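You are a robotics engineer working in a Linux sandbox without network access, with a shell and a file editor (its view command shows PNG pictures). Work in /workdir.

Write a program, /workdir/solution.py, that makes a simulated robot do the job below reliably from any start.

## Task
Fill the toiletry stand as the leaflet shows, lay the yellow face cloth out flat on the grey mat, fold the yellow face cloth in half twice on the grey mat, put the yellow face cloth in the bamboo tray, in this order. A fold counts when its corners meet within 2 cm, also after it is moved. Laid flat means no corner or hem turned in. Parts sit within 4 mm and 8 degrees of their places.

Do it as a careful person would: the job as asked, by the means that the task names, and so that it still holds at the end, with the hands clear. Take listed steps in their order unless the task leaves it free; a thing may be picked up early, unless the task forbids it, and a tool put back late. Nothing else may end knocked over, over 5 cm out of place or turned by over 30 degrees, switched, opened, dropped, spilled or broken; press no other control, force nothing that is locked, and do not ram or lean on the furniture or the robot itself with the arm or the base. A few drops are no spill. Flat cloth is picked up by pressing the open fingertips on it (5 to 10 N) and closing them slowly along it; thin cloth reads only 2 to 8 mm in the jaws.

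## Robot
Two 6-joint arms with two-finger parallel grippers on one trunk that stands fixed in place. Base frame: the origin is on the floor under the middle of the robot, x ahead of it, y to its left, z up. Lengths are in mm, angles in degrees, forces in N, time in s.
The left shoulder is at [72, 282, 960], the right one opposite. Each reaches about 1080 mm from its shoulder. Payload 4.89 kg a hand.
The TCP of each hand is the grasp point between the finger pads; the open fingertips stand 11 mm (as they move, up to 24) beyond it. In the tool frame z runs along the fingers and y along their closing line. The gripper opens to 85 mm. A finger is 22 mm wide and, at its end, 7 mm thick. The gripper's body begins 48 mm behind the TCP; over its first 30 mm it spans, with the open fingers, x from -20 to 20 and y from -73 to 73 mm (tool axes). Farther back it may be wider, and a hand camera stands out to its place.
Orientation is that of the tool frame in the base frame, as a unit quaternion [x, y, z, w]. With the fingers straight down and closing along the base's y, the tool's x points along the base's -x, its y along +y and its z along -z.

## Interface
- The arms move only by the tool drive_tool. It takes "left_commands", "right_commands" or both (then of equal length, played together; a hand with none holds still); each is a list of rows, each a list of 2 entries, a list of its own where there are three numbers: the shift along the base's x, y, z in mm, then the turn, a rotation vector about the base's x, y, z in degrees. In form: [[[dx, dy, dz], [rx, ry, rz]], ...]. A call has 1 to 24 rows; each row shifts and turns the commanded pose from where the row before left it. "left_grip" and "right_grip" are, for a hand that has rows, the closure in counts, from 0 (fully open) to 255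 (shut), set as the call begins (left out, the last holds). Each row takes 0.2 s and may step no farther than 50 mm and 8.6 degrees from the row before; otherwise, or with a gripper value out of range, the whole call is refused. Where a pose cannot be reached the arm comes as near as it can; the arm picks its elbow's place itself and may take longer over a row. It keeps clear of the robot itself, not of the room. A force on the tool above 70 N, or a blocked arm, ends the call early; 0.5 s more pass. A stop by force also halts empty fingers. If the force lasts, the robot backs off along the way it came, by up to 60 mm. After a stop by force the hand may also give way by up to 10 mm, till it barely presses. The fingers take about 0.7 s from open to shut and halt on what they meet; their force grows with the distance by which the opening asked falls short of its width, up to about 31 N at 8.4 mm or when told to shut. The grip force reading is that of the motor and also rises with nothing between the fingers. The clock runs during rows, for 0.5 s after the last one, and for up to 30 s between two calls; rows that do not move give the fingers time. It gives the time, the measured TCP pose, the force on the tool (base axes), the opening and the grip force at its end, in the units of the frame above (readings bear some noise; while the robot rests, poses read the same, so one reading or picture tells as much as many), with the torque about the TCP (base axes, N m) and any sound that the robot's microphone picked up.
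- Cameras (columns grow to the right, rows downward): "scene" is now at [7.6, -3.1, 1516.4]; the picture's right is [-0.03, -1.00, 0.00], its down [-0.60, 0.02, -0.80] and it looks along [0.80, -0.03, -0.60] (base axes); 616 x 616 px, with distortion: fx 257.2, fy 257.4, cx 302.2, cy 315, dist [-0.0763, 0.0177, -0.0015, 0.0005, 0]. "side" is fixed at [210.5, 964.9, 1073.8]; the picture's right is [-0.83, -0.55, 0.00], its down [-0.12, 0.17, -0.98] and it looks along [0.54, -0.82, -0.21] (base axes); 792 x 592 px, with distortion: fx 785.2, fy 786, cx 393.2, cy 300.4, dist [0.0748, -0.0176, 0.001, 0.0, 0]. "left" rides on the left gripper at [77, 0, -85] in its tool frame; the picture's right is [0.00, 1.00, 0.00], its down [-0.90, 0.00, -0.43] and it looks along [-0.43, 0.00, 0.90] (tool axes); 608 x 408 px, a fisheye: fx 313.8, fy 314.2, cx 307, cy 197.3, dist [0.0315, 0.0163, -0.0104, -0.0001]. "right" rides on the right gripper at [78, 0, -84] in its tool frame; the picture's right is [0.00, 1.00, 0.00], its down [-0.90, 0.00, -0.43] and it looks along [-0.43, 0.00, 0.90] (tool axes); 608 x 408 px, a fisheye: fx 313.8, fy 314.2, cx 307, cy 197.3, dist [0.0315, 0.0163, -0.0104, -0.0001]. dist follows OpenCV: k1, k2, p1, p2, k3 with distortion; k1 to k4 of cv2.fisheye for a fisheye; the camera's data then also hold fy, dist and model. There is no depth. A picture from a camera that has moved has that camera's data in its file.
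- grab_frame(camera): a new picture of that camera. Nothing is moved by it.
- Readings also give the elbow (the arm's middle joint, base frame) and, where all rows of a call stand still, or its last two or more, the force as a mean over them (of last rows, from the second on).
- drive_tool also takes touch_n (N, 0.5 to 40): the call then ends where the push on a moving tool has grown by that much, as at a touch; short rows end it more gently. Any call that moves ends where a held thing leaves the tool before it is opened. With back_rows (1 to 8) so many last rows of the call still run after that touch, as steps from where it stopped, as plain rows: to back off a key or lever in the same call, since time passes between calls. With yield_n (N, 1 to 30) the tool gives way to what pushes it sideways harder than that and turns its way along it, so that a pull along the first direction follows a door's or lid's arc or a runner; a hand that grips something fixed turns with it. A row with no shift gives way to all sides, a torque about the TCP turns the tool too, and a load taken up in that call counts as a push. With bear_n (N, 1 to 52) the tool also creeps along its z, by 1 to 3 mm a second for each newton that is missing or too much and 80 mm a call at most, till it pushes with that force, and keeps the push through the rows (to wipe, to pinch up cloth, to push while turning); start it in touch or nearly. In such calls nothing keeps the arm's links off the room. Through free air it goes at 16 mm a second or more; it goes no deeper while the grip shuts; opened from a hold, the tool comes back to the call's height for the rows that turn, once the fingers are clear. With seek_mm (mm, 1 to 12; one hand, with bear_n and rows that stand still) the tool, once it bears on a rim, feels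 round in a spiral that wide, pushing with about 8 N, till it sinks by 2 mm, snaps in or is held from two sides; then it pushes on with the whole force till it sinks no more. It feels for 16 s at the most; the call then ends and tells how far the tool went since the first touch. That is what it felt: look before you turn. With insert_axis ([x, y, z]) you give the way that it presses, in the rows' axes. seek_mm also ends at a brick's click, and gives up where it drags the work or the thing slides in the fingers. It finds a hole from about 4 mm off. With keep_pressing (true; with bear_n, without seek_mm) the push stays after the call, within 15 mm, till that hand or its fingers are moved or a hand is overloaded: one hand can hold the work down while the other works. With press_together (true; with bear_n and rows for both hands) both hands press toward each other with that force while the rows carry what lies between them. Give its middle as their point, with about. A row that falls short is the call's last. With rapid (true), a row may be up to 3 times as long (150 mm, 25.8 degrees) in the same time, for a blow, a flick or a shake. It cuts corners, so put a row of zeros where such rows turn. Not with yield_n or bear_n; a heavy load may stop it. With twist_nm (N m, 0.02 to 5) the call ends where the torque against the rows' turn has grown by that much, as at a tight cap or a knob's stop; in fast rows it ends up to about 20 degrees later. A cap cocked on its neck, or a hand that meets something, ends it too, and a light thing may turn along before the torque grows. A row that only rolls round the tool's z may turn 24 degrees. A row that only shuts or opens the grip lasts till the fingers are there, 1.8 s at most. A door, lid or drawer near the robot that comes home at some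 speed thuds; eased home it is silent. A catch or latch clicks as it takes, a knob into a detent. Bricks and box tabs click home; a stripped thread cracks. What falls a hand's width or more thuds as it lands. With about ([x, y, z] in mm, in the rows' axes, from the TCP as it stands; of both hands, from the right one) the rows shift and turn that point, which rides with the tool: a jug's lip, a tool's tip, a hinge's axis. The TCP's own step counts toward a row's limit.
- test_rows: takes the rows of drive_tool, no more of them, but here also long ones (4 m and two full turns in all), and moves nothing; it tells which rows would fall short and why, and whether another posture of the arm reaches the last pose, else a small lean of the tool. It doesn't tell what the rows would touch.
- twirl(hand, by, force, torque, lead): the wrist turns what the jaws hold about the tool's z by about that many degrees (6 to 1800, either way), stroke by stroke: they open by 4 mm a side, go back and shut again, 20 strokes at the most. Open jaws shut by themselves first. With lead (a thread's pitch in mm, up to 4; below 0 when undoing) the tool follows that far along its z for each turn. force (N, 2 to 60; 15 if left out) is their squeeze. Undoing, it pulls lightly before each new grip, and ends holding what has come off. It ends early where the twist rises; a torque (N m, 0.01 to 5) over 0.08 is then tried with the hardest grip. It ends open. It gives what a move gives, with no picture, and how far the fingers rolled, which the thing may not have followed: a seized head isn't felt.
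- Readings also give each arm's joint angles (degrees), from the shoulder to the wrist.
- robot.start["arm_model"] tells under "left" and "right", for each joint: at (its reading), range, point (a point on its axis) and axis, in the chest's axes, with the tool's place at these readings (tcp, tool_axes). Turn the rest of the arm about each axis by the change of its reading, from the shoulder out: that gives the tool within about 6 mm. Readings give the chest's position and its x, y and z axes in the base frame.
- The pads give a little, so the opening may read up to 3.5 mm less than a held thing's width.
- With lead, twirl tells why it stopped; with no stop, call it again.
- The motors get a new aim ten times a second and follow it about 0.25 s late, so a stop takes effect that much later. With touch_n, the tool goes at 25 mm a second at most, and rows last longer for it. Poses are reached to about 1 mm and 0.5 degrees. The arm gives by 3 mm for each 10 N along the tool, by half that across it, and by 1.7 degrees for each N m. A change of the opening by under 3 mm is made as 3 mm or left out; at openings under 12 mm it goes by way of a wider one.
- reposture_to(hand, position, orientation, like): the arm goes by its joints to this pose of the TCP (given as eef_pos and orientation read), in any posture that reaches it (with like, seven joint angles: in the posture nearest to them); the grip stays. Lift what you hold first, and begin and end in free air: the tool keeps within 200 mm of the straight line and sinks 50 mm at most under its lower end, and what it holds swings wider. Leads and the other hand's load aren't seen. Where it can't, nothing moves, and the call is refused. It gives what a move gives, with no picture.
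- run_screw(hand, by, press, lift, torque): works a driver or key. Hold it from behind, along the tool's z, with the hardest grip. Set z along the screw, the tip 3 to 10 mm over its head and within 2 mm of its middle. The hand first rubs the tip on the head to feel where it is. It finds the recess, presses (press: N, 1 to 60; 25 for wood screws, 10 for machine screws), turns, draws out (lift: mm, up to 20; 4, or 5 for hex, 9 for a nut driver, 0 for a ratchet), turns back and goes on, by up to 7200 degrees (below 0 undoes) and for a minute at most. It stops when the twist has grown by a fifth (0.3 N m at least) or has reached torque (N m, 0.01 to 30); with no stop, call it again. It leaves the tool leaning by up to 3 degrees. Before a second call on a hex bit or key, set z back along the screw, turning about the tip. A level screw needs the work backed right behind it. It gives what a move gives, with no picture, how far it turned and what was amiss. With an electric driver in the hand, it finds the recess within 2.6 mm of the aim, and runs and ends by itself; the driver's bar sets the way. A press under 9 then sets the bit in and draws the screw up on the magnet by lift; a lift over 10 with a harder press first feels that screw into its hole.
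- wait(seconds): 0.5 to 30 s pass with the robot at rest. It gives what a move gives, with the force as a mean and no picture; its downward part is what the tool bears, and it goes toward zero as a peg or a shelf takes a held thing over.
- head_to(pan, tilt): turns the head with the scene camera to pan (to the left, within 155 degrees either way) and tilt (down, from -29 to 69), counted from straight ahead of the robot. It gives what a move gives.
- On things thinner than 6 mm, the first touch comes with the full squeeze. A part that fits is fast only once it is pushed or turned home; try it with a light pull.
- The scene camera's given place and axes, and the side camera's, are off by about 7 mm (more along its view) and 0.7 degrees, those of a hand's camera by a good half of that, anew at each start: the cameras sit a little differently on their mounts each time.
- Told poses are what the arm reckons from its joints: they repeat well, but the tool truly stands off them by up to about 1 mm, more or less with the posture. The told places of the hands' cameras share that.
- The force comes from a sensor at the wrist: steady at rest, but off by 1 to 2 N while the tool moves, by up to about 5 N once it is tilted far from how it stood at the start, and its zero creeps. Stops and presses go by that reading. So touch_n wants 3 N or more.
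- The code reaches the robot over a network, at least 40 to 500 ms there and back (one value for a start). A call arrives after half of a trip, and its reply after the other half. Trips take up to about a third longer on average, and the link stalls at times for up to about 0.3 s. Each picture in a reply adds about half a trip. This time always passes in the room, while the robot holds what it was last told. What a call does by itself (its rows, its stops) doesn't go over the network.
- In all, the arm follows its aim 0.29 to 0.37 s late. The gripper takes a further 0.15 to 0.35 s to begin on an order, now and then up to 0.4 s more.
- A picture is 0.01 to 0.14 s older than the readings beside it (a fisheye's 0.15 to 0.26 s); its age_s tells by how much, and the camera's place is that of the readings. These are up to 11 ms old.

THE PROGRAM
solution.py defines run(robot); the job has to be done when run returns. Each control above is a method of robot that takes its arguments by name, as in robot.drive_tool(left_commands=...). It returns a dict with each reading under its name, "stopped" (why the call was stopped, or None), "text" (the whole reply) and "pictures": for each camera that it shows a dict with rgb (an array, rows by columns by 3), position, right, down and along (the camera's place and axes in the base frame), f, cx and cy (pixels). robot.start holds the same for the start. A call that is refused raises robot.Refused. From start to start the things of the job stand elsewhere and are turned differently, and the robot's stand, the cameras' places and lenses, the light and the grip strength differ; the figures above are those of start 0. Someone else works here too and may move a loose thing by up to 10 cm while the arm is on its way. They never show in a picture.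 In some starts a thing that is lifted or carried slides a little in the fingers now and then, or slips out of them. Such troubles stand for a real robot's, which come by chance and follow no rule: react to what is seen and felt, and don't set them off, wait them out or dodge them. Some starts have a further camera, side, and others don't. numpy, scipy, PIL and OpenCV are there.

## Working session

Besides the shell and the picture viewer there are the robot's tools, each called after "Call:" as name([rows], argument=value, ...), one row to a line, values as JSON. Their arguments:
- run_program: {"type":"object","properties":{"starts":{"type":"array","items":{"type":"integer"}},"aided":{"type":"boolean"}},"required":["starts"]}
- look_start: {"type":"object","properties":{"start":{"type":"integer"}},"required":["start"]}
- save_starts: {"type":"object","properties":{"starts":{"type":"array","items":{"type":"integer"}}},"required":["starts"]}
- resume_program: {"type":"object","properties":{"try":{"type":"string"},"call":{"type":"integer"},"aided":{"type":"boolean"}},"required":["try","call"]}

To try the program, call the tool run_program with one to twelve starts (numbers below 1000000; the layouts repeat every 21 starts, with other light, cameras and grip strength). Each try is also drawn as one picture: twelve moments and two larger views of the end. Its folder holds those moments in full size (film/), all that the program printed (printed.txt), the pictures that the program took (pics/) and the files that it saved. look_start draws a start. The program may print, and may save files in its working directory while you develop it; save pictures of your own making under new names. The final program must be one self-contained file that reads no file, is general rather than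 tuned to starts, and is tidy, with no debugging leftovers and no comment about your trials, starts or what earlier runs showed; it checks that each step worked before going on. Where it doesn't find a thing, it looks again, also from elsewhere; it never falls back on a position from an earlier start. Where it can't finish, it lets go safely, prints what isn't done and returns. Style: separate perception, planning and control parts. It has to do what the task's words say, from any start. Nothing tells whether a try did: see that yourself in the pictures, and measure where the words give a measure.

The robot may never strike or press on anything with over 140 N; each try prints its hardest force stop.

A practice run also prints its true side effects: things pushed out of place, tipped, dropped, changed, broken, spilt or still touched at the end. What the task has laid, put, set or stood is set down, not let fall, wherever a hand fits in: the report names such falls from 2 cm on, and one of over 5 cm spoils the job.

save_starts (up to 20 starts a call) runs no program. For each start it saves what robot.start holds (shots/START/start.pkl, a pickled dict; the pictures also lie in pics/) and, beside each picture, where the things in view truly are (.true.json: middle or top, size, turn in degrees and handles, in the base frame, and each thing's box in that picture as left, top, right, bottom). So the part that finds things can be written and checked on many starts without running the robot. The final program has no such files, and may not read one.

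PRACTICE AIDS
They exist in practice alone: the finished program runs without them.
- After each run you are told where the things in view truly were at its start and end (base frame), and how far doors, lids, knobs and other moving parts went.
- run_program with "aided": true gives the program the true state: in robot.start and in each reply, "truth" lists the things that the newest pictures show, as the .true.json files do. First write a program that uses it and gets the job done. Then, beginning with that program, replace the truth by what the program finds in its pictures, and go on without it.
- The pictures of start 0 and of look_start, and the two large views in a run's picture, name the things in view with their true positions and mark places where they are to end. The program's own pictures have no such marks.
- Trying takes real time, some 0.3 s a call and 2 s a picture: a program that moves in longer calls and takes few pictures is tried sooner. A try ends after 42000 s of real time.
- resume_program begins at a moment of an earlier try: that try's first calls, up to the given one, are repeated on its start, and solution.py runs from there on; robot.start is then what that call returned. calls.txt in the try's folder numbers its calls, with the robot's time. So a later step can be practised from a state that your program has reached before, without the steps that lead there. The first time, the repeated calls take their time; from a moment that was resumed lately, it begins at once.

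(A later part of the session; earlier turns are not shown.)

```bash
cd /workdir/dev && cat src/20_view.py src/40_control.py
```

```text
# ======================================================================================================
# Perception
# ======================================================================================================

class View:
    """A picture of a hand's fisheye camera, and what it takes to relate its pixels to the room.

    mount corrects the camera's told place (three shifts) and axes (three turns), in its own axes;
    white is the table's colour as this camera sees it."""

    def __init__(self, picture, hand_pose, opening, mount=np.zeros(6), white=np.ones(3)):
        self.picture, self.hand_pose, self.opening, self.white = picture, hand_pose, opening, white
        self.rgb = cv2.GaussianBlur(picture["rgb"].astype(np.float32), (0, 0), 0.7)
        self.focal = np.array([picture["f"], picture["fy"]])
        self.centre = np.array([picture["cx"], picture["cy"]])
        self.remount(mount)

    def remount(self, mount):
        told = Rotation.from_matrix(np.transpose([self.picture[axis] for axis in ("right", "down", "along")]))
        self.origin = self.picture["position"] + told.apply(mount[:3])
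        self.axes = (told * Rotation.from_rotvec(mount[3:], degrees=True)).as_matrix()

    def _distortion(self, angle):
        return np.polyval([*self.picture["dist"][3::-1], 1], angle * angle)

    def project(self, points):
        local = (np.asarray(points, float) - self.origin) @ self.axes
        angle = np.minimum(np.arctan2(norm(local[..., :2], axis=-1), local[..., 2]), 1.4)
        return self.centre + self.focal * unit(local[..., :2]) * (angle * self._distortion(angle))[..., None]

    def rays(self, pixels):
        offset = (np.asarray(pixels, float) - self.centre) / self.focal
        angle = radius = norm(offset, axis=-1)
        for _ in range(6):
            angle = radius / self._distortion(angle)
        return at_height(unit(offset) * np.sin(angle)[..., None], np.cos(angle)) @ self.axes.T

    def to_plane(self, pixels, z):
        rays = self.rays(pixels)
        return self.origin[:2] + rays[..., :2] * ((z - self.origin[2]) / np.minimum(rays[..., 2], -0.05))[..., None]

    def sample(self, image, points):
        return pick(image, self.project(points))

    def scale_at(self, point):
        """Pixels to the millimetre at a point."""
        return self.focal[0] / norm(point - self.origin)

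    def shadow_of(self, solids, margin):
        """The pixels that convex solids, each given by its corners, cover."""
        mask = np.zeros(self.rgb.shape[:2], np.uint8)
        for points in solids:
            cv2.fillConvexPoly(mask, cv2.convexHull(np.round(self.project(points)).astype(np.int32)), 1)
        return cv2.dilate(mask, disc(margin)) > 0

    @cached_property
    def clear(self):
        """1 where the picture shows the room, 0 where the hand is in the way."""
        half, tip = self.opening / 2, tip_length(self.opening)
        boxes = [((-12, 12), (half, half + 8), (tip - 40, tip)),
                 ((-13, 13), (half + 3, half + 15), (tip - 58, tip - 24)),
                 ((-18, 18), (min(half, 20) + 10, half * 0.4 + 56), (-80, tip - 53)),
                 ((-20, 20), (0, 40), (-90, -56))]
        solids = [self.hand_pose.to_base(np.array(list(product(*box))) * [1, side, 1])
                  for box in boxes for side in (1, -1)]
        clear = ~self.shadow_of(solids, 5)
        clear[:2] = clear[-2:] = clear[:, :2] = clear[:, -2:] = False
        return clear.astype(np.float32)

    @cached_property
    def lightness(self):
        return self.rgb.mean(-1)

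    @cached_property
    def colour(self):
        """Each pixel's colour, in the terms of COLOURS."""
        tone = np.log((self.rgb + 6) / self.white)
        shade = np.log(self.lightness / np.percentile(self.lightness, 85) + 0.01)
        colour = np.dstack([tone[..., 0] - tone[..., 1], tone[..., 2] - tone[..., 1], shade])
        return (colour * COLOUR_WEIGHTS).astype(np.float32)

    def likeness(self, name):
        """From 0 to 1 for each pixel, and over 0.5 where this colour is nearer than any other known one."""
        likeness = np.ones_like(self.lightness)
        for other, rival in COLOURS.items():
            if other != name and (name, other) != ("white", "mat"):
                apart = np.subtract(COLOURS[name], rival) * COLOUR_WEIGHTS
                toward = (apart / (apart @ apart)).astype(np.float32)
                likeness = np.minimum(likeness, self.colour @ toward - np.float32(rival * COLOUR_WEIGHTS @ toward))
        return np.maximum(likeness, 0)

    @cached_property
    def yellowness(self):
        red, green, blue = np.moveaxis(self.rgb, -1, 0)
        return (np.minimum(red, green) - blue) / (np.maximum(red, green) + 10)

    def clear_of(self, bodies):
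        return self.clear * ~self.shadow_of([solid for body in bodies for solid in body.solids], 3)

    def level_edges(self, image, clear, points, normals, z, reach):
        """edges_between, across edges that lie in a level plane."""
        starts, ends = (self.project(at_height(points + way * reach * normals, z)) for way in (-1, 1))
        return edges_between(image, clear, starts, ends)


class Plan:
    """A square piece of a level plane as a view shows it: an image whose columns run along x, rows along y."""

    def __init__(self, view, centre, half, z, pitch=1.0):
        self.view, self.pitch, self.corner = view, pitch, np.asarray(centre, float)[:2] - half
        run = np.arange(0, 2 * half, pitch)
        self.points = np.dstack(np.meshgrid(run, run)) + self.corner
        self.pixels = view.project(at_height(self.points, z)).astype(np.float32)

    def of(self, image):
        return cv2.remap(np.asarray(image, np.float32), self.pixels, None, cv2.INTER_LINEAR)

    def outlines(self, mask):
        """The outlines of the mask's patches, counter-clockwise, the largest first."""
        found, _ = cv2.findContours(mask.astype(np.uint8), cv2.RETR_EXTERNAL, cv2.CHAIN_APPROX_NONE)
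        found = [c if cv2.contourArea(c, True) > 0 else c[::-1] for c in found]
        return [c[:, 0] * self.pitch + self.corner for c in sorted(found, key=cv2.contourArea, reverse=True)]


def pick(image, pixels):
    return map_coordinates(image, [pixels[..., 1], pixels[..., 0]], order=1, cval=0.0, output=np.float32)


def edges_between(image, clear, starts, ends):
    """The pixel on each line from start to end where the image falls most steeply (a colour image: where it
    changes most), and the size of that step: NaN where the place is hidden."""
    run = np.linspace(0, 1, 33)
    probes = starts[:, None] + run[:, None] * (ends - starts)[:, None]
    slopes = [np.gradient(gaussian_filter1d(pick(layer, probes), 1.0, axis=1), axis=1)
              for layer in np.moveaxis(np.atleast_3d(image), -1, 0)]
    step = np.maximum(-slopes[0], 0) if len(slopes) == 1 else norm(slopes, axis=0)
    step *= np.abs(np.arange(len(run)) - step.argmax(1)[:, None]) <= 8
    weight = np.maximum(step - 0.5 * step.max(1, keepdims=True), 0) + 1e-9
    share = weight @ run / weight.sum(1)
    size = np.where(pick(clear, probes).min(1) > 0.5, step.sum(1) * (np.abs(share - 0.5) < 0.43), np.nan)
    return starts + share[:, None] * (ends - starts), size


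def hull_of(points):
    """The corners of the convex hull, and the outward normal of the side that begins at each."""
    corners = points[cv2.convexHull(points.astype(np.float32), returnPoints=False)[:, 0]]
    return corners, -left_of(unit(np.roll(corners, -1, 0) - corners))


def along_hull(points, count):
    """Evenly spaced points on the convex hull, and the outward normals there."""
    corners, normals = hull_of(points)
    sides = np.roll(corners, -1, 0) - corners
    ends = np.cumsum(norm(sides, axis=1))
    run = (np.arange(count) + 0.5) / count * ends[-1]
    side = np.searchsorted(ends, run)
    return corners[side] + sides[side] - unit(sides[side]) * (ends[side] - run)[:, None], normals[side]


def beyond_hull(points, probes):
    """How far the probes lie outside the points' convex hull; negative inside."""
    corners, normals = hull_of(points)
    return (probes @ normals.T - (corners * normals).sum(1)).max(1)


def disc(radius):
    return cv2.getStructuringElement(cv2.MORPH_ELLIPSE, (2 * radius + 1, 2 * radius + 1))


def opened(mask, radius):
    return cv2.morphologyEx(mask.astype(np.uint8), cv2.MORPH_OPEN, disc(radius))


def area_of(outline):
    return cv2.contourArea(np.asarray(outline, np.float32))


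# ------------------------------------------------------------------------------------------------------
# The mat, which also serves to calibrate the cameras
# ------------------------------------------------------------------------------------------------------

def find_mat(view):
    """The mat as the most rectangular dark grey patch of about its size, or None."""
    z = USUAL_TABLE_HEIGHT + MAT_THICKNESS
    plan = Plan(view, view.to_plane(view.centre, z), 600, z, pitch=3.0)
    lightness, usable = plan.of(view.lightness), (plan.of(view.clear) > 0.5) & (plan.of(view.yellowness) < 0.12)
    bright = np.percentile(view.lightness, 90)
    best, best_fill = None, 0.9
    for level in np.arange(0.4, 0.85, 0.05):
        for outline in plan.outlines(opened(usable & (lightness < level * bright), 2))[:5]:
            rect = enclosing_rect(outline, z)
            if 290 < rect.size.min() and rect.size.max() < 430 and area_of(outline) / rect.size.prod() > best_fill:
                best, best_fill = rect, area_of(outline) / rect.size.prod()
    return best


def calibrate(views, mat):
    """Fit the mat and the cameras' mounts to the mat's edges, seen from many sides.
    views holds a list of views for each hand. Gives the mat, the mounts and the mean misfit."""
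    hands = list(views)

    def unpack(values):
        return (Rect(values[:2], values[2], values[3:5], values[5]),
                {hand: values[6 + 6 * i:12 + 6 * i] for i, hand in enumerate(hands)})

    def misfit(values, seen):
        rect, mounts = unpack(values)
        errors = []
        for hand, view, pixels in seen:
            view.remount(mounts[hand])
            errors.append(rect.outside_by(view.to_plane(pixels, rect.z)) * 300 / (view.origin[2] - rect.z))
        return np.concatenate(errors + [np.concatenate(list(mounts.values())) * np.tile([.1, .1, .1, 1, 1, 1], len(hands))])

    values = np.concatenate([mat.centre, [mat.yaw], mat.size, [mat.z], np.zeros(6 * len(hands))])
    for reach in (18, 8, 4, 4):
        mat, mounts = unpack(values)
        seen = []
        for hand in hands:
            for view in views[hand]:
                view.remount(mounts[hand])
                pixels, fall = view.level_edges(-view.lightness, view.clear, *mat.rim(30), mat.z, reach)
                seen.append((hand, view, pixels[fall > 20]))
        fit = least_squares(misfit, values, args=(seen,), loss="cauchy", f_scale=reach / 8, x_scale="jac")
        values = fit.x
    return *unpack(values), float(np.median(np.abs(misfit(values, seen))))


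def table_colour(views, mat):
    """The table's colour just beside the mat."""
    points, normals = mat.rim(30)
    points = at_height(points + 12 * normals, mat.z - MAT_THICKNESS)
    colours = np.concatenate([
        np.stack([view.sample(view.rgb[..., i], points) for i in range(3)], -1)[view.sample(view.clear, points) > 0.5]
        for view in views]) + 6
    return np.median(colours / colours[:, 1:2], axis=0)


# ======================================================================================================
# Control
# ======================================================================================================

STILL = [[0, 0, 0], [0, 0, 0]]
LONGEST_CALL, LONGEST_TURN = 24, 7.0


def grip_counts(opening):
    return int(np.clip(round(255 * (1 - opening / FULL_OPENING)), 0, 255))


def rows_along(hand, start, goal, count):
    """The drive rows that take a hand to the goal in so many steps, and the pose where they end."""
    poses = [start] + [within_reach(hand, start.toward(goal, i / count)) for i in range(1, count + 1)]
    return [[(b.pos - a.pos).tolist(), (b.rotation * a.rotation.inv()).as_rotvec(degrees=True).tolist()]
            for a, b in zip(poses, poses[1:])], poses[-1]


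class Arms:
    """Moves both arms and takes pictures with their cameras."""

    def __init__(self, robot):
        self.robot, self.state = robot, robot.start
        self.mount = {hand: np.zeros(6) for hand in HANDS}
        self.white = {hand: np.ones(3) for hand in HANDS}

    def pose(self, hand):
        pos = self.state[hand + "_eef_pos"]
        return Pose.from_reading(pos, self.state[hand + "_orientation"], bearing(outward_from(hand, pos)))

    def opening(self, hand):
        return self.state[hand + "_grip_width"]

    def force(self, hand):
        return np.array(self.state[hand + "_ft_force"])

    def look(self, hand):
        picture = self.robot.grab_frame(camera=hand)["pictures"][hand]
        return View(picture, self.pose(hand), self.opening(hand), self.mount[hand], self.white[hand])

    def _drive(self, rows, openings, options):
        """Send the rows, in several calls if they are many. Gives why they were stopped, or None."""
        grips = {hand + "_grip": grip_counts(opening) for hand, opening in (openings or {}).items()}
        for first in range(0, len(next(iter(rows.values()))), LONGEST_CALL):
            commands = {hand + "_commands": rows[hand][first:first + LONGEST_CALL] for hand in rows}
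            self.state = self.robot.drive_tool(**commands, **grips, **options)
            grips = {}
            if self.state["stopped"]:
                break
        return self.state["stopped"]

    def move(self, ways, openings=None, step=45.0, settle=0, **options):
        """Take hands through their lists of poses, in time with each other.
        Gives why they did not get to the end, or None."""
        rows, last = {hand: [] for hand in ways}, {hand: self.pose(hand) for hand in ways}
        for goals in zip(*ways.values()):
            count = max(int(norm(goal.pos - last[hand].pos) / step) + 1 for hand, goal in zip(ways, goals))
            while True:
                legs = {hand: rows_along(hand, last[hand], goal, count) for hand, goal in zip(ways, goals)}
                turn = max(norm(row[1]) for leg, _ in legs.values() for row in leg)
                if turn <= LONGEST_TURN:
                    break
                count = int(count * turn / LONGEST_TURN) + 1
            for hand, (leg, end) in legs.items():
                rows[hand] += leg
                last[hand] = end
        stopped = self._drive({hand: rows[hand] + [STILL] * settle for hand in ways}, openings, options)
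        if not stopped and any(norm(self.pose(hand).pos - last[hand].pos) > 12 for hand in ways):
            return "fell short"
        return stopped

    def go(self, hand, *poses, opening=None, **options):
        return self.move({hand: poses}, None if opening is None else {hand: opening}, **options)

    def set_opening(self, hands, opening, rows=1, **options):
        return self._drive({hand: [STILL] * rows for hand in hands}, {hand: opening for hand in hands}, options)

    def bear(self, hands, force, rows=3, **options):
        return self._drive({hand: [STILL] * rows for hand in hands}, None, dict(options, bear_n=force))

    def align(self, hand, pose):
        """Go to a pose in free air, and make up for what the arm missed."""
        for _ in range(3):
            stopped = self.go(hand, pose, settle=1)
            if stopped or norm(self.pose(hand).pos - pose.pos) < 0.4:
                break
        return stopped
```

```bash
cd /workdir/dev && cat src/22_parts.py
```

```text
# ------------------------------------------------------------------------------------------------------
# The parts, the stand and the tray
# ------------------------------------------------------------------------------------------------------

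WEAKEST_EDGE, GOOD_MATCH = 0.05, 0.45


def silhouette_edges(view, clear, body, reach):
    """For each solid of the body: the edges near its silhouette, as edges_between gives them."""
    silhouettes, edges = [view.project(solid) for solid in body.solids], []
    reach = reach * view.scale_at(body.middle)
    for i, silhouette in enumerate(silhouettes):
        rim, normals = along_hull(silhouette, 32 if i else 64)
        for in_front in silhouettes[i + 1:]:
            visible = beyond_hull(in_front, rim) > reach / 2
            rim, normals = rim[visible], normals[visible]
        edges.append(edges_between(view.colour, clear, rim - normals * reach, rim + normals * reach))
    return edges


def match(view, likeness, clear, body):
    """From 0 to 1: how well the picture agrees with the body, in its outline and in its colour."""
    scale = view.scale_at(body.middle)
    errors, steps = np.concatenate([[beyond_hull(view.project(solid), pixels), step] for solid, (pixels, step)
                                    in zip(body.solids, silhouette_edges(view, clear, body, 3.5))], axis=1)
    outline = np.sum((np.abs(errors) < max(1.3, 1.3 * scale)) & (steps > WEAKEST_EDGE))
    outline /= max(np.isfinite(steps).sum(), 0.4 * len(steps))
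    coloured = (likeness > 0.5) & (clear > 0.5)
    inside = view.shadow_of(body.solids[:1], 0) & ~view.shadow_of(body.solids[1:], 0) & (clear > 0.5)
    around = view.shadow_of(body.solids, int(8 * scale) + 2) & ~view.shadow_of(body.solids, int(1.5 * scale) + 1)
    filled = (coloured & inside).sum() / max(inside.sum(), 1)
    spilt = (coloured & around).sum() / max(around.sum(), 1)
    return float(outline * min(1.0, filled / 0.25) * (1 - spilt))


def fit_body(view, clear, body, shifts, turns=(), pivot=None, reaches=(6, 4, 2.5)):
    """Move a body till its silhouette lies on the picture's edges.
    shifts are vectors and turns are rotation vectors, each as long as that motion is likely to be."""
    pivot = body.middle if pivot is None else pivot
    shifts, turns = np.reshape(shifts, (-1, 3)), np.reshape(turns, (-1, 3))
    scale, solids = view.scale_at(body.middle), [solid - pivot for solid in body.solids]

    def motion(values):
        turn = Rotation.from_rotvec(values[len(shifts):] @ turns, degrees=True)
        return pivot + values[:len(shifts)] @ shifts, turn

    def moved(values):
        place, turn = motion(values)
        return Body(body.part, place + turn.apply(body.foot - pivot), turn.apply(body.axis))

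    def misfit(values, seen):
        place, turn = motion(values)
        return np.concatenate([beyond_hull(view.project(place + turn.apply(solid)), pixels) / scale
                               for solid, pixels in zip(solids, seen)] + [0.4 * values])

    values = np.zeros(len(shifts) + len(turns))
    for reach in reaches:
        seen = [pixels[step > WEAKEST_EDGE] for pixels, step in silhouette_edges(view, clear, moved(values), reach)]
        values = least_squares(misfit, values, args=(seen,), loss="cauchy", f_scale=reach / 5, ftol=1e-3).x
    return moved(values)


def spots_of(view, likeness, part, area):
    """Pixels in the middle of patches that have the part's colour and about its size."""
    z = area.z + part.profile[-1][0] * 0.75
    plan = Plan(view, area.centre, area.size.max() / 2, z, pitch=3.0)
    patch = plan.of(likeness * view.clear > 0.5)
    score = cv2.GaussianBlur(patch, (0, 0), part.radius / 6) - cv2.GaussianBlur(patch, (0, 0), part.radius / 1.5)
    peaks = (score > 0.15) & (score == cv2.dilate(score, disc(6))) & (area.outside_by(plan.points) < 0)
    return plan.pixels[peaks][np.argsort(-score[peaks])][:6]


def upright_guesses(view, part, spot, z):
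    return [standing(part, view.to_plane(spot, z + part.profile[-1][0] * share), z) for share in (0.55, 0.75, 0.95)]


def fallen_guesses(view, part, spot, z):
    if part.height < 2 * part.radius:
        return [Body(part, at_height(view.to_plane(spot, z + part.height / 2), z + part.height), -UP)]
    middle = at_height(view.to_plane(spot, z + part.radius), z + part.radius)
    return [Body(part, middle - axis * (part.profile[-1][0] / 2 + along), axis)
            for axis in at_height(heading(np.arange(0, 360, 22.5)), 0) for along in (-9, 0, 9)]


def fit_resting(view, clear, body):
    """fit_body, by the motions that leave the body resting on a level surface."""
    return fit_body(view, clear, body, 10 * np.eye(3)[:2], 20 * UP if 45 < body.tilt < 135 else ())


def find_part(view, part, area, guesses=upright_guesses):
    """The part on the table within an area, or None, and how well it matches."""
    likeness = view.likeness(part.colour)
    best, best_match = None, GOOD_MATCH
    for spot in spots_of(view, likeness, part, area):
        for guess in guesses(view, part, spot, area.z):
            body = fit_resting(view, view.clear, guess)
            quality = match(view, likeness, view.clear, body)
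            if quality > best_match:
                best, best_match = body, quality
    return best, best_match


def find_again(view, body, others=()):
    """The body once more, near where it is thought to rest, or None."""
    clear = view.clear_of(others)
    found = fit_resting(view, clear, body)
    return found if match(view, view.likeness(body.part.colour), clear, found) > GOOD_MATCH else None


def find_in_hand(view, body):
    """Where a held body has slid or tipped to between the fingers, or None."""
    likeness, hand = view.likeness(body.part.colour), view.hand_pose
    closing = hand.axes[:, 1]
    shifts, turns = [8 * UP, np.cross(closing, UP), 0.5 * closing], 3 * closing * (body.part is not SOAP)
    fits = [fit_body(view, view.clear, replace(body, foot=body.foot - slide * UP), shifts, turns, hand.pos)
            for slide in np.arange(0, body.part.height - body.part.tip_height, 7)]
    matches = [match(view, likeness, view.clear, fit) - 0.01 * i for i, fit in enumerate(fits)]
    return fits[int(np.argmax(matches))] if max(matches) > GOOD_MATCH * 0.8 else None


def box_points(rect, height):
    """Points on the top and bottom rims of a box whose top is the rectangle."""
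    rim = rect.rim(2, share=1.0)[0]
    return np.concatenate([at_height(rim, rect.z), at_height(rim, rect.z - height)])


def fit_box(view, likeness, clear, rect, height, holes=(), focus=None, reaches=(9, 5, 3)):
    """Move a box on the table till its outline lies on the edges of its colour and its holes, given as
    (place along it, radius), lie on dark discs. What is near the focus counts most.
    Gives the box and the share of the visible edges that agree with it."""
    ring, darkness = heading(np.arange(0, 360, 10)), -np.log(view.lightness + 6)

    def outline(box):
        return view.to_plane(view.project(box_points(box, height)), box.z)

    def misfit(values, rim, discs):
        box = replace(rect, centre=values[:2], yaw=values[2])
        errors = [beyond_hull(outline(box), rim) - values[3]]
        errors += [norm(box.to_local(disc) - [place, 0], axis=1) - radius - values[4]
                   for disc, (place, radius) in zip(discs, holes)]
        return np.concatenate(errors)

    def weighted(values, rim, discs):
        points = np.concatenate([rim, *discs])
        weight = 1 if focus is None else 0.3 + np.exp(-(norm(points - focus, axis=1) / 60) ** 2)
        drift = values - [*rect.centre, rect.yaw, 0, 0]
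        return np.concatenate([misfit(values, rim, discs) * weight, drift * [0.02, 0.02, 0.05, 1, 1]])

    values, box = np.array([*rect.centre, rect.yaw, 0, 0]), rect
    for reach in reaches:
        edges = [view.level_edges(likeness, clear, *along_hull(outline(box), 120), box.z, reach)]
        edges += [view.level_edges(darkness, clear, box.to_base([place, 0]) + radius * ring, ring, box.z, reach)
                  for place, radius in holes]
        rim, *discs = [view.to_plane(pixels[fall > 0.15], box.z) for pixels, fall in edges]
        values = least_squares(weighted, values, args=(rim, discs), loss="cauchy", f_scale=reach / 6).x
        box = replace(rect, centre=values[:2], yaw=values[2])
    visible = sum(np.isfinite(fall).sum() for _, fall in edges)
    return box, float((np.abs(misfit(values, rim, discs)) < 1.5).sum() / max(visible, 50))


def fit_stand(view, stand, filled, bodies, focus=None):
    """The stand near where it is thought to be, and how well it fits. filled are the parts that are in it."""
    holes = [(part.hole, part.profile[0][1] + 1.2) for part in STAND_PARTS if part not in filled]
    clear = view.clear_of(list(bodies) + [seated(part, stand) for part in filled])
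    return fit_box(view, view.likeness("walnut"), clear, stand, STAND_HEIGHT, holes, focus)


def boxes_of(view, likeness, area, size, height):
    """Rough places of boxes of this size and colour, with their length along their first axis."""
    plan = Plan(view, area.centre, area.size.max() / 2, area.z + height, pitch=2.0)
    patches = cv2.morphologyEx(opened(plan.of(likeness * view.clear) > 0.5, 1), cv2.MORPH_CLOSE, disc(3))
    for outline in plan.outlines(patches)[:4]:
        rect = enclosing_rect(outline, area.z + height)
        if rect.size[1] > 1.3 * rect.size[0]:
            rect = enclosing_rect(outline, rect.z, 90)
        if np.all(np.abs(rect.size - size - 8) < 28):
            yield replace(rect, size=size)


def find_stand(view, area, filled):
    """The stand, with its first axis toward the mug's hole, or None."""
    best, best_fit = None, 0.55
    wood = np.max([view.likeness(name) for name in ["walnut"] + [part.colour for part in filled if part.cap]], axis=0)
    for rect in boxes_of(view, wood, area, STAND_SIZE, STAND_HEIGHT):
        for turn in (0, 180):
            stand, _ = fit_stand(view, replace(rect, yaw=rect.yaw + turn), filled, ())
            stand, fit = fit_stand(view, stand, filled, ())
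            fit += 0.05 * sum(find_again(view, seated(part, stand)) is not None for part in filled)
            if fit > best_fit:
                best, best_fit = stand, fit
    return best


def find_tray(view, area):
    """The tray's rim, or None."""
    wood = np.maximum(view.likeness("bamboo"), view.likeness("walnut")) * (view.yellowness < CLOTH_YELLOWNESS)
    for rect in boxes_of(view, wood, area, TRAY_SIZE, TRAY_HEIGHT):
        tray, fit = fit_box(view, wood, view.clear, rect, TRAY_HEIGHT)
        if fit > 0.4:
            return tray
    return None


CLOTH_YELLOWNESS = 0.48
```

```bash
cd /workdir/dev && cat spy.py tail_data.py t_parts.py names.py
```

```text
"""Development only: logs calls, saves views with the truth."""
import sys,pickle,time,functools,traceback,os
import numpy as np
np.set_printoptions(precision=1,suppress=True,linewidth=200)
CUR=None
def where(skip=('_drive','drive_tool','grab_frame','move','go','look','set_opening','bear','traced','align','call','travel')):
    f=sys._getframe(2)
    while f and (f.f_code.co_name in skip or f.f_code.co_name.startswith('<')): f=f.f_back
    return f.f_code.co_name if f else '?'
class Spy:
    def __init__(s,robot,G):
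        s.r=robot; s.G=G; s.start=robot.start; s.Refused=robot.Refused; s.n=0; s.state=robot.start; s.truth={}; s.note(robot.start); s.arms=None
    def note(s,o):
        for t in o.get('truth') or []:
            if 'centre' in t or t['name']=='grey mat':
                old=s.truth.get(t['name']); s.truth[t['name']]=t
                if old and 'centre' in t and 'cloth' not in t['name'] and (np.linalg.norm(np.array(old['centre'])-t['centre'])>2.5 or abs(old.get('tilt',0)-t.get('tilt',0))>2):
                    print('      T',t['name'],t['centre'],'tilt',t.get('tilt'))
                if 'cloth' in t['name'] and (not old or np.abs(np.array(old['own_corners'])-t['own_corners']).max()>1.5):
                    print('      C',np.array(t['own_corners']).astype(int).tolist(),t['lies_open'],int(t['top_z']))
    def call(s,name,kw):
        t=time.time(); o=getattr(s.r,name)(**kw); s.n+=1; s.state=o
        txt=f"[{s.n}] {where()} t={o['t']:.0f}"
        for h in ('left','right'):
            if h+'_commands' in kw or kw.get('hand')==h:
                P=s.G['Pose'].from_reading(o[h+'_eef_pos'],o[h+'_orientation'],0)
                txt+=f" {h[0].upper()}{P.pos} y{P.yaw:.0f} l{P.lean.round().astype(int)} F{np.array(o[h+'_ft_force']).round().astype(int)} w{o[h+'_grip_width']} g{o[h+'_gripper_force']:.0f}"
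        txt+=''.join(f' {k}={v}' for k,v in kw.items() if 'commands' not in k and 'grip' not in k)
        if o.get('stopped'): txt+=' STOP '+o['stopped'][:110]
        if o.get('sound'): txt+=' SOUND '+str(o['sound'])[:60]
        if 'seek_mm' in kw or os.environ.get('FULL'): txt+=' TEXT '+o['text'][:300].replace('\n',' | ')
        print(txt); s.note(o); return o
    def drive_tool(s,**kw): return s.call('drive_tool',kw)
    def wait(s,**kw): return s.call('wait',kw)
    def reposture_to(s,**kw): return s.call('reposture_to',kw)
    def test_rows(s,**kw): s.n+=1; return s.r.test_rows(**kw)
    def grab_frame(s,camera):
        o=s.r.grab_frame(camera=camera); s.n+=1; w=where(); s.note(o)
        if camera in('left','right'):
            d=dict(picture=o['pictures'][camera],hand=camera,pos=s.state[camera+'_eef_pos'],quat=s.state[camera+'_orientation'],opening=s.state[camera+'_grip_width'],truth=o.get('truth'),known=dict(s.truth))
            if s.arms: d.update(mount=s.arms.mount[camera],white=s.arms.white[camera])
            pickle.dump(d,open(f'v{s.n:03d}_{w}.pkl','wb'))
        print(f'[{s.n}] look {camera} {w}')
        return o
def short(v):
    if isinstance(v,np.ndarray): return str(v) if v.size<13 else f'<{v.shape}>'
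    if isinstance(v,(float,np.floating)): return f'{v:.2f}'
    if isinstance(v,(list,tuple)): return '('+', '.join(short(x) for x in v[:8])+')'
    if isinstance(v,dict): return '{'+', '.join(f'{short(k)}:{short(x)}' for k,x in v.items())+'}'
    n=type(v).__name__
    if n=='Pose': return f'Pose({v.pos} y{v.yaw:.0f} l{v.lean.round()})'
    if n=='Part': return v.name
    if hasattr(v,'__dataclass_fields__'): return n+'('+', '.join(short(getattr(v,k)) for k in v.__dataclass_fields__)+')'
    return str(v)
def wrap(run,G):
    def wrapped(robot):
        global CUR
        out=sys.stdout; sys.stdout=open('log.txt','w',buffering=1)
        CUR=s=Spy(robot,G)
        init=G['Arms'].__init__
        def init2(a,*x,**k): init(a,*x,**k); s.arms=a
        G['Arms'].__init__=init2
        def trace(f,name):
            @functools.wraps(f)
            def traced(*a,**k):
                t=time.process_time(); r=f(*a,**k); dt=time.process_time()-t
                print(f'   > {name} {short(r)[:330]}'+(f' ({dt:.1f}s)' if dt>.5 else '')); return r
            return traced
        for name,f in list(G.items()):
            if callable(f) and name.startswith(('find_','plan_','calibrate','fit_','judge_')): G[name]=trace(f,name)
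        try: run(s)
        except BaseException: traceback.print_exc(file=sys.stdout); print('CRASH',file=out)
        print('END'); sys.stdout=out
    return wrapped
def load(f,S):
    d=pickle.load(open(f,'rb'))
    v=S.View(d['picture'],S.Pose.from_reading(d['pos'],d['quat'],0),d['opening'],d.get('mount',np.zeros(6)),d.get('white',np.ones(3)))
    v.truth={t['name']:t for t in d['truth'] or [] if 'centre' in t or t['name']=='grey mat'}; v.known=d['known']; v.hand=d['hand']; v.file=f
    return v
def calibration_poses(hand, mat):
    side = SIDE[hand]
    return [Pose(at_height(mat.centre + [x, side * y], mat.z + z), side * yaw, lean * heading(side * yaw))
            for x, y, z, yaw, lean in ((-110, 10, 375, 0, 6), (-100, 0, 190, 0, 0), (-20, -50, 250, 90, 0), (-60, 60, 220, -45, 25), (0, 100, 330, -90, 0), (30, 50, 220, -150, 0))]
NAMES={MUG:'tooth mug',LOTION:'lotion bottle',SHOWER_GEL:'shower gel bottle',SHAMPOO:'shampoo bottle',DISH:'footed soap dish',SOAP:'round guest soap'}
def run(robot):
    arms=Arms(robot); park={h:Pose([500,480*SIDE[h],1100]) for h in HANDS}
    arms.move({h:[arms.pose(h).at(at_height(arms.pose(h).pos,1100)),Pose([660,60,1130],0,(6,0)) if h=='left' else park[h]] for h in HANDS},settle=2)
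    mat=find_mat(arms.look('left')); views={}
    for h in HANDS:
        views[h]=[]
        for P in calibration_poses(h,mat):
            arms.go(h,P,settle=2); views[h].append(arms.look(h))
        arms.go(h,Pose([600,350*SIDE[h],1100]),park[h])
    mat,arms.mount,err=calibrate(views,mat)
    arms.white={h:table_colour(views[h],mat) for h in HANDS}; print('white',arms.white)
    def survey():
        for dx,dy in ((-110,330),(0,400)):
            arms.go('left',Pose([*(mat.centre+[dx,dy]),1100]),settle=2); arms.look('left')
        arms.go('right',Pose([*(mat.centre+[-60,-330]),1100]),settle=2); arms.look('right')
        arms.go('right',Pose([*(mat.centre+[150,-330]),1000]),settle=2); arms.look('right'); arms.go('right',park['right'])
    survey(); h='left'
    def seen(): return arms.look(h)
    def near(): return arms.look(h)
    def held(): return arms.look(h)
    def over(): return arms.look(h)
    def done(): return arms.look(h)
    for part in LEAFLET_ORDER:
        print('=====',part.name)
        st=robot.truth['toiletry stand']; hole=np.array(st['centre'][:2])+heading(st['yaw']+90)*part.hole
        c=np.array(robot.truth[NAMES[part]]['centre'][:2]); op=min(85,2*part.radius+26)
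        def gp(c,foot,a,yaw):
            P=Pose(at_height(c,foot+part.tip_height+11*np.sin(np.radians(a))),yaw,a*heading(yaw))
            back=tip_length(2*part.radius)
            P=P.moved(-P.axes[:,2]*back)
            return P.moved([*(P.axes[:2,2]*min(back,part.height*.2)),0])
        for a in range(0,40,4):
            if all(wrist_span(h,gp(q,850,a,bearing(outward_from(h,q))))<800 for q in (c,hole)): break
        for k in range(2):
            G=gp(c,740,a,bearing(outward_from(h,c))); H=G.up(110)
            arms.go(h,arms.pose(h).at(at_height(arms.pose(h).pos,max(930,arms.pose(h).pos[2]))),H.at(at_height(H.pos,930)),H,opening=85,settle=2); seen()
            c2=np.array(robot.truth[NAMES[part]]['centre'][:2]); moved=norm(c2-c)>3; c=c2
            if not moved: break
        arms.go(h,G.up(60),opening=op,settle=2); near()
        arms.go(h,G,step=10,touch_n=8); near()
        arms.set_opening([h],0)
        arms.go(h,G.up(30),G.up(110),step=25,settle=2); held()
        D=gp(hole,740+part.seat,a,bearing(outward_from(h,hole)))
        arms.go(h,D.up(104),step=30,settle=2); over()
        st=robot.truth['toiletry stand']; hole=np.array(st['centre'][:2])+heading(st['yaw']+90)*part.hole
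        D=gp(hole,740+part.seat,a,bearing(outward_from(h,hole)))
        arms.go(h,D.up(60),settle=2); over()
        arms.align(h,D.up(24)); over(); print('target',D.pos)
        arms.go(h,D.up(-8),step=4,touch_n=5)
        if arms.pose(h).pos[2]>D.pos[2]+6: arms.bear([h],8,seek_mm=4)
        arms.set_opening([h],2*part.radius+14)
        arms.go(h,arms.pose(h).up(40),arms.pose(h).up(130),settle=2); done()
M=[]
def miss(*a): M.append(' '.join(str(x).replace('021_start','').replace('.pkl','') for x in a))
import glob,cv2,sol as S,spy,numpy as np,sys,time
from names import *
from collections import defaultdict
E=defaultdict(list); t0=time.time()
for run in sorted(glob.glob('/workdir/runs/021_start*')):
    fs=sorted(glob.glob(run+'/v*.pkl')); V=[spy.load(f,S) for f in fs]
    m=V[13].known['grey mat']['top']; area=S.Rect(np.array([850,m[1]+200]),0,np.array([700,1000]),740)
    for v in V[13:15]:
        for p,n in NAMES.items():
            b,q=S.find_part(v,p,area)
            if b is None: miss('',v.file[14:],p.name,n in v.truth)
            else: E['survey '+p.colour].append(np.r_[(b.middle-v.known[n]['centre'])[:2],q])
        st=S.find_stand(v,area,[]); t=v.known['toiletry stand']
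        if st is None: miss(' stand',v.file[14:])
        else: E['stand'].append(np.r_[st.centre-t['centre'][:2],st.yaw-90-t['yaw']])
    v=V[15]; tr=S.find_tray(v,S.Rect(np.array([800,m[1]-350]),0,np.array([600,600]),740)); t=v.known['bamboo tray']
    if tr is None: miss(' tray',v.file[14:])
    else: E['tray'].append(np.r_[tr.centre-t['centre'][:2],tr.yaw-90-t['yaw']])
    V=V[17:]
    for k,p in enumerate(S.LEAFLET_ORDER):
        g=V[8*k:8*k+8]; n=NAMES[p]; filled=S.LEAFLET_ORDER[:k]
        ar=S.Rect(np.array(g[0].known[n]['centre'][:2])+20,0,np.array([300,300]),740); b,q=S.find_part(g[0],p,ar); E['xfall '+p.colour].append([0,q,S.find_part(g[0],p,ar,S.fallen_guesses)[1]]) if run[-1]=='0' else 0
        if b is None or b.tilt>5: miss(' close',g[0].file[14:],p.name,b and b.tilt); continue
        E['close '+p.colour].append(np.r_[(b.middle-g[0].known[n]['centre'])[:2],q])
        for i in (1,2):
            b2=S.find_again(g[i],b)
            if b2 is None: miss(' again',g[i].file[14:]); continue
            b=b2; E[f'near{i} '+('bottle' if p.cap else p.colour)].append(b.middle-g[i].known[n]['centre'])
        for i in (3,4,5):
            b2=S.find_in_hand(g[i],b.carried(g[2].hand_pose,g[i].hand_pose))
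            if b2 is None: miss(' hand',g[i].file[14:],p.name); continue
            E['hand '+('bottle' if p.cap else p.colour)].append(np.r_[b2.middle-g[i].known[n]['centre'],b2.tilt])
            if i>3:
                t=g[i].known['toiletry stand']; st0=S.Rect(np.array(t['centre'][:2]),t['yaw']+90,S.STAND_SIZE,762); tg=st0.to_base([p.hole,0])
                st,q=S.fit_stand(g[i],S.replace(st0,centre=st0.centre+[3,-3]),filled,[b2],tg)
                E[f'hole{i} '+('bottle' if p.cap else p.colour)].append(np.r_[st.to_base([p.hole,0])-tg,q])
        t=g[7].known['toiletry stand']; st0=S.Rect(np.array(t['centre'][:2]),t['yaw']+90,S.STAND_SIZE,762)
        b=S.find_again(g[7],S.seated(p,st0))
        if b is None: miss(' done',g[7].file[14:],p.name)
        else: E['done '+('bottle' if p.cap else p.colour)].append(b.middle-g[7].known[n]['centre'])
np.set_printoptions(precision=1)
print(len(M),M[:25])
for k,e in sorted(E.items()): e=np.array(e); print(f'{k[:16]:16}',len(e),e.mean(0),'sd',e.std(0),'mx',np.abs(e).max(0), 'min %.2f'%e[:,2].min() if k[:4] in('hole','surv','clos') else '')
print(time.time()-t0)
import sol as S, numpy as np
NAMES={S.MUG:'tooth mug',S.LOTION:'lotion bottle',S.SHOWER_GEL:'shower gel bottle',S.SHAMPOO:'shampoo bottle',S.DISH:'footed soap dish',S.SOAP:'round guest soap'}
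```

```bash
cd /workdir/dev && cat cl0.py; cat f2.py; cat mont.py; ls ../runs | tr '\n' ' '
```

```text
from lib0 import *
from scipy.ndimage import gaussian_filter1d
def yellow(p):
    rgb=cv2.GaussianBlur(p['rgb'].astype(np.float32),(0,0),.6)
    R,G,B=rgb[...,0],rgb[...,1],rgb[...,2]
    return (np.minimum(R,G)-B)/(np.maximum(R,G)+10)
def outline(p,c,z=746,half=330):
    g=np.arange(-half,half,1.)
    X,Y=np.meshgrid(c[0]+g,c[1]+g)
    uv=project(p,np.stack([X,Y,X*0+z],-1)).astype(np.float32)
    y=cv2.remap(yellow(p),uv[...,0],uv[...,1],cv2.INTER_LINEAR)
    m=cv2.morphologyEx((y>.48).astype(np.uint8),cv2.MORPH_OPEN,np.ones((3,3)))
    cs,_=cv2.findContours(m,cv2.RETR_EXTERNAL,cv2.CHAIN_APPROX_NONE)
    o=max(cs,key=cv2.contourArea)[:,0].astype(float)+np.array(c[:2])-half
    if cv2.contourArea(o.astype(np.float32),True)<0: o=o[::-1]
    o=gaussian_filter1d(o,1.,axis=0,mode='wrap')
    o=np.vstack([o,o[:1]]); s=np.r_[0,np.cumsum(np.linalg.norm(np.diff(o,axis=0),axis=1))]
    t=np.arange(0,s[-1],1.)
    return np.c_[np.interp(t,s,o[:,0]),np.interp(t,s,o[:,1])]
def cross(a,b): return a[...,0]*b[...,1]-a[...,1]*b[...,0]
class Tip: 
    def __repr__(s): return f'Tip({s.pos} a={s.angle:.0f} b={s.blunt:.1f} in={bearing(s.inward):.0f})'
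def tips(o,k=22):
    a=np.roll(o,k,0)-o; b=np.roll(o,-k,0)-o
    ang=np.degrees(np.arctan2(cross(b,a),(a*b).sum(1)))%360
    out=[]; n=len(o)
    for i in np.nonzero(ang<150)[0]:
        if ang[i]>ang[np.arange(i-15,i+16)%n].min(): continue
        L=[]
        for sg in (-1,1):
            q=o[(i+sg*np.arange(8,40))%n]; m=q.mean(0); d=np.linalg.svd(q-m)[2][0]
            L.append((m,d*np.sign(d@(m-o[i]))))
        t=Tip(); t.i=i
        t.angle=np.degrees(np.arctan2(cross(L[1][1],L[0][1]),L[1][1]@L[0][1]))%360
        if t.angle>150: continue
        x=L[0][0]+L[0][1]*cross(L[1][0]-L[0][0],L[1][1])/cross(L[0][1],L[1][1])
        t.inward=unit(L[0][1]+L[1][1]); t.blunt=float(np.linalg.norm(o[(i+np.arange(-15,16))%n]-x,axis=1).min())
        t.pos=o[i]; t.apex=x; t.arms=(L[0][1],L[1][1]); out.append(t)
    return out
def bow(o,a,b):
    n=len(o); q=o[np.arange(a.i,a.i+(b.i-a.i)%n+1)%n]
    d=cross(q-a.pos,unit(b.pos-a.pos)); return d.max(),d.min()
def pinch_pose(h,t,cam_pref,inset=20,z=775,d=None):
    d=t.inward if d is None else d
    best=None
    for k in (-2,-1,0,1,2):
        yaw=wrap(bearing(d)-90,180)+180*k
        mid=-15 if h=='left' else 15
        if abs(yaw-mid)>155: continue
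        sc=heading(180+yaw)@unit(cam_pref)
        if best is None or sc>best[0]: best=(sc,yaw)
    P=Pose([*(t.pos+d*inset),z],best[1])
    side=1 if h=='left' else -1
    x=heading(P.yaw); x=x*np.sign(x@(P.pos[:2]-[60,420*side]))
    for a in range(0,36,2):
        Q=Pose(P.pos,P.yaw,x*a)
        if stretch(h,Q)<800: break
    Q.pos=Q.pos-np.r_[Q.R[:2,2]*23,0]
    return Q
def back(P,d): return P.shifted(-P.R[:,2]*d)
def pinch(r,PS,opening=42):
    hs=list(PS)
    r.path({h:[PS[h].up(70),PS[h]] for h in hs},grip={h:counts(opening) for h in hs})
    for h in hs: r.show('above',h)
    r.grip(hs,counts(opening),rows=3,bear_n=7)
    for h in hs: r.show('bear',h)
    r.grip(hs,counts(16),rows=3,bear_n=7)
    for h in hs: r.show('bear2',h)
    r.grip(hs,255,rows=2)
    for h in hs: r.show('shut',h)
def edge_pose(h,corner,along,inward,side=16,inset=20,z=775):
    yaw=wrap(bearing(inward)-90,180)
    opts=[y for y in (yaw-180,yaw,yaw+180) if abs(y-(-15 if h=='left' else 15))<155]
    yaw=max(opts,key=lambda y:heading(180+y)@(np.array([-.3,-1])))
    return Pose([*(corner[:2]+along*side+inward*inset),z],yaw)
def pinch2(r,PS,opening=42,force=7):
    hs=list(PS)
    r.path({h:[PS[h].up(60),PS[h]] for h in hs},grip={h:counts(opening) for h in hs})
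    r.grip(hs,counts(opening),rows=2,bear_n=force)
    for h in hs: r.show('bear',h)
    r.grip(hs,counts(16),rows=2,bear_n=force)
    for h in hs: r.show('bear2',h)
    r.grip(hs,255,rows=1)
    for h in hs: r.show('shut',h)
    r.path({h:[r.cmd[h].up(12)] for h in hs},step=6,hold=2)
    for h in hs: r.show('raised',h)
def survey(r,m,tag,right_away=True):
    w={'left':[Pose([m[0]-110,m[1]+10,1120],0,(6,0))]}
    if right_away: w['right']=[Pose([m[0]-180,m[1]-420,1000])]
    r.path(w,grip={'left':0})
    p=r.look('left',tag); o=outline(p,m); T=tips(o); print(tag,T); return o,T
def tip_pose(tip,yaw,lean=(0,0)):
    P=Pose(tip,yaw,lean); P.pos=P.pos-P.R[:,2]*23; return P
def pinch3(r,PS,opening=42,force=7,mid=16):
    hs=list(PS)
    r.path({h:[PS[h].up(60),PS[h]] for h in hs},grip={h:counts(opening) for h in hs})
    for k in range(3):
        r.grip(hs,counts(opening),rows=4,bear_n=force)
        for h in hs: r.show('bear',h)
        if all(r.force(h)[2]>force*.6 for h in hs): break
    r.grip(hs,counts(mid),rows=2,bear_n=force)
    for h in hs: r.show('bear2',h)
    r.grip(hs,255,rows=1)
    for h in hs: r.show('shut',h)
    r.path({h:[r.cmd[h].up(16)] for h in hs},step=8,hold=1)
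    for h in hs: r.show('raised',h)
def sides(run,n=6,crop=(150,400,330,620)):
    import glob
    from mont import mont
    fs=sorted(glob.glob(f'/workdir/runs/{run}*/pics/*side.png'))[-n:]
    mont([cv2.imread(f)[crop[0]:crop[1],crop[2]:crop[3]] for f in fs],3,1.5)
def variant():
    import fcntl
    with open('/workdir/dev/queue.txt','r+') as f:
        fcntl.flock(f,fcntl.LOCK_EX); L=f.read().splitlines(); f.seek(0); f.truncate(); f.write('\n'.join(L[1:]))
    v=eval('dict('+L[0]+')'); print('VARIANT',v); return v
def spread(C):
    C=np.array(C); D=np.linalg.norm(C[:,None,:2]-C[None,:,:2],axis=2); D3=np.linalg.norm(C[:,None]-C[None],axis=2)
    print('SPREAD',round(D.max(),1),'3d',round(D3.max(),1),(C-C[3]).tolist())
import glob,cv2,pickle,sys
from cl0 import *
from mont import mont
ims=[]
for n in sys.argv[2:]:
    fs=sorted(glob.glob(f'/workdir/runs/{n}_*/pics/*side.png'))[-3:]
    ims+=[cv2.resize(cv2.imread(f)[130:350,370:640],None,fx=1.3,fy=1.3,interpolation=cv2.INTER_CUBIC) for f in fs]
    p,T=pickle.load(open(sorted(glob.glob(f'/workdir/runs/{n}_*/v*{sys.argv[1]}.pkl'))[-1],'rb'))
    c=[t for t in T if 'cloth' in t['name']][0]['centre']
    ims.append(topview(p,c,110,750,T,res=.77))
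mont(ims,4)
import sys,cv2,numpy as np
def mont(fs,cols,scale=1.0,out='/tmp/m.png'):
    ims=[cv2.imread(f) if isinstance(f,str) else f for f in fs]
    h=max(i.shape[0] for i in ims);w=max(i.shape[1] for i in ims)
    ims=[np.pad(i,((0,h-i.shape[0]),(0,w-i.shape[1]),(0,0))) for i in ims]
    while len(ims)%cols: ims.append(ims[0]*0)
    m=np.vstack([np.hstack(ims[i:i+cols]) for i in range(0,len(ims),cols)])
    if scale!=1: m=cv2.resize(m,None,fx=scale,fy=scale,interpolation=cv2.INTER_CUBIC if scale>1 else cv2.INTER_AREA)
    cv2.imwrite(out,m)
if __name__=='__main__':
    mont(sys.argv[3:],int(sys.argv[1]),float(sys.argv[2]))
003_start1 004_start0 005_start0 006_start0 006_start10 006_start11 006_start2 006_start3 006_start6 006_start7 006_start8 007_start10 007_start2 007_start3 007_start6 008_start0 008_start10 008_start2 008_start3 008_start5 008_start6 009_start3 010_start3 011_start3 012_start3 013_start3 014_start3 015_start3 016_start3 017_start3 018_start3 019_start3 020_start3 021_start0 021_start1 021_start12 021_start15 021_start17 021_start2 021_start20 021_start9 
```

View /workdir/start0/pics/000_scene.png

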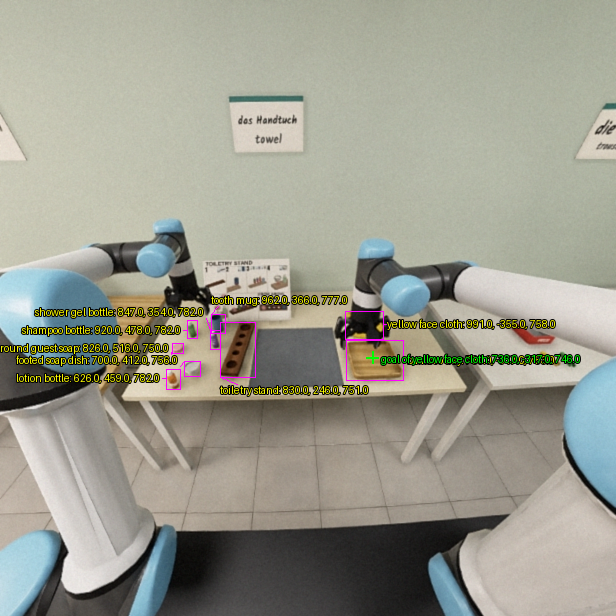

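```bash
cd /workdir && ls runs/008_start3 runs/020_start3 runs/021_start0 | head -90 | tr '\n' ' '; echo; ls; cat dev/tops.py dev/tv.py; grep -n "def \|class " dev/lib0.py
```

```text
runs/008_start3: calls.txt film film.png log.txt pics printed.txt solution.py v002_heap.pkl v011_kite.pkl v024_spread0.pkl v038_spread1.pkl v052_end.pkl  runs/020_start3: calls.txt film film.png log.txt pics printed.txt solution.py v006_fold1.pkl v017_fold2.pkl v035_tray.pkl  runs/021_start0: calls.txt film film.png log.txt pics printed.txt solution.py v002_run.pkl v004_run.pkl v006_run.pkl v008_run.pkl v010_run.pkl v012_run.pkl v014_run.pkl v018_run.pkl v020_run.pkl v022_run.pkl v024_run.pkl v026_run.pkl v028_run.pkl v032_survey.pkl v034_survey.pkl v036_survey.pkl v038_survey.pkl v041_seen.pkl v043_near.pkl v045_near.pkl v048_held.pkl v050_over.pkl v052_over.pkl v056_over.pkl v061_done.pkl v063_seen.pkl v065_near.pkl v067_near.pkl v070_held.pkl v072_over.pkl v074_over.pkl v076_over.pkl v081_done.pkl v083_seen.pkl v085_near.pkl v087_near.pkl v090_held.pkl v092_over.pkl v094_over.pkl v098_over.pkl v102_done.pkl v104_seen.pkl v106_near.pkl v108_near.pkl v111_held.pkl v113_over.pkl v115_over.pkl v117_over.pkl v121_done.pkl v123_seen.pkl v125_near.pkl v127_near.pkl v130_held.pkl v132_over.pkl v134_over.pkl v138_over.pkl 
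dev
pics
runs
shots
solution.py
start0
summ.py
import sys,glob,pickle; sys.path.insert(0,'/workdir/dev')
from lib0 import *
from mont import mont
cols=int(sys.argv[1]); sc=float(sys.argv[2]); ims=[]
for pat in sys.argv[3:]:
  for f in sorted(glob.glob(pat)):
    p,T=pickle.load(open(f,'rb'))
    m=[t for t in T or [] if t['name']=='grey mat']
    im=topview(p,m[0]['top'] if m else (785,0),truth=T,half=230)
    cv2.putText(im,f.split('_start')[1][:-4],(70,20),0,.55,(0,0,255),2)
    ims.append(im)
mont(ims,cols,sc)
import glob,cv2,pickle,sys
from cl0 import *
from mont import mont
ims=[]; half=int(sys.argv[2])
for pat in sys.argv[3:]:
  for f in sorted(glob.glob('/workdir/runs/'+pat)):
    p,T=pickle.load(open(f,'rb'))
    c=[t for t in T if 'cloth' in t['name']][0]['centre']
    ims.append(topview(p,c,half,750,T,res=half/170))
mont(ims,int(sys.argv[1]))
8:def unit(v):
10:def heading(a): return np.array([np.cos(np.radians(a)), np.sin(np.radians(a))])
11:def bearing(v): return np.degrees(np.arctan2(v[1], v[0]))
12:def wrap(a, period=360.): return (a + period / 2) % period - period / 2
13:class Pose:
14:    def __init__(s, pos, yaw=0., lean=(0., 0.)):
17:    def rot(s):
20:    def R(s): return s.rot.as_matrix()
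22:    def of(pos, rot, near=0.):
28:    def shifted(s, d): return Pose(s.pos + d, s.yaw, s.lean)
29:    def at(s, p): return Pose(p, s.yaw, s.lean)
30:    def up(s, dz): return s.shifted([0, 0, dz])
31:    def toward(s, o, t): return Pose(s.pos + t * (o.pos - s.pos), s.yaw + t * (o.yaw - s.yaw), s.lean + t * (o.lean - s.lean))
32:    def __repr__(s): return f'Pose({s.pos}, {s.yaw:.1f}, {s.lean})'
33:def stretch(hand, pose):
43:def counts(w): return int(np.clip(round(255 * (1 - w / 85.)), 0, 255))
44:class Rig:
45:    def __init__(s, robot):
49:    def pose(s, h): return Pose.of(s.st[h + '_eef_pos'], Rot.from_quat(s.st[h + '_orientation']), s.cmd[h].yaw)
50:    def sync(s, hands=HANDS):
52:    def width(s, h): return s.st[h + '_grip_width']
53:    def force(s, h): return np.array(s.st[h + '_ft_force'])
54:    def call(s, **kw):
59:    def path(s, ways, step=40., turn=6., grip=None, hold=0, **kw):
87:    def go(s, h, *poses, grip=None, **kw):
89:    def grip(s, h, c, rows=1, **kw):
95:    def look(s, cam, tag=None):
100:    def show(s, tag, h):
102:    def thing(s, name):
105:    def cloth(s, tag=''):
109:def which(robot):
116:def leaned(h, P, lim=812):
124:def project(p, P):
134:def topview(p, c, half=250, z=745, truth=None, res=1.):
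```

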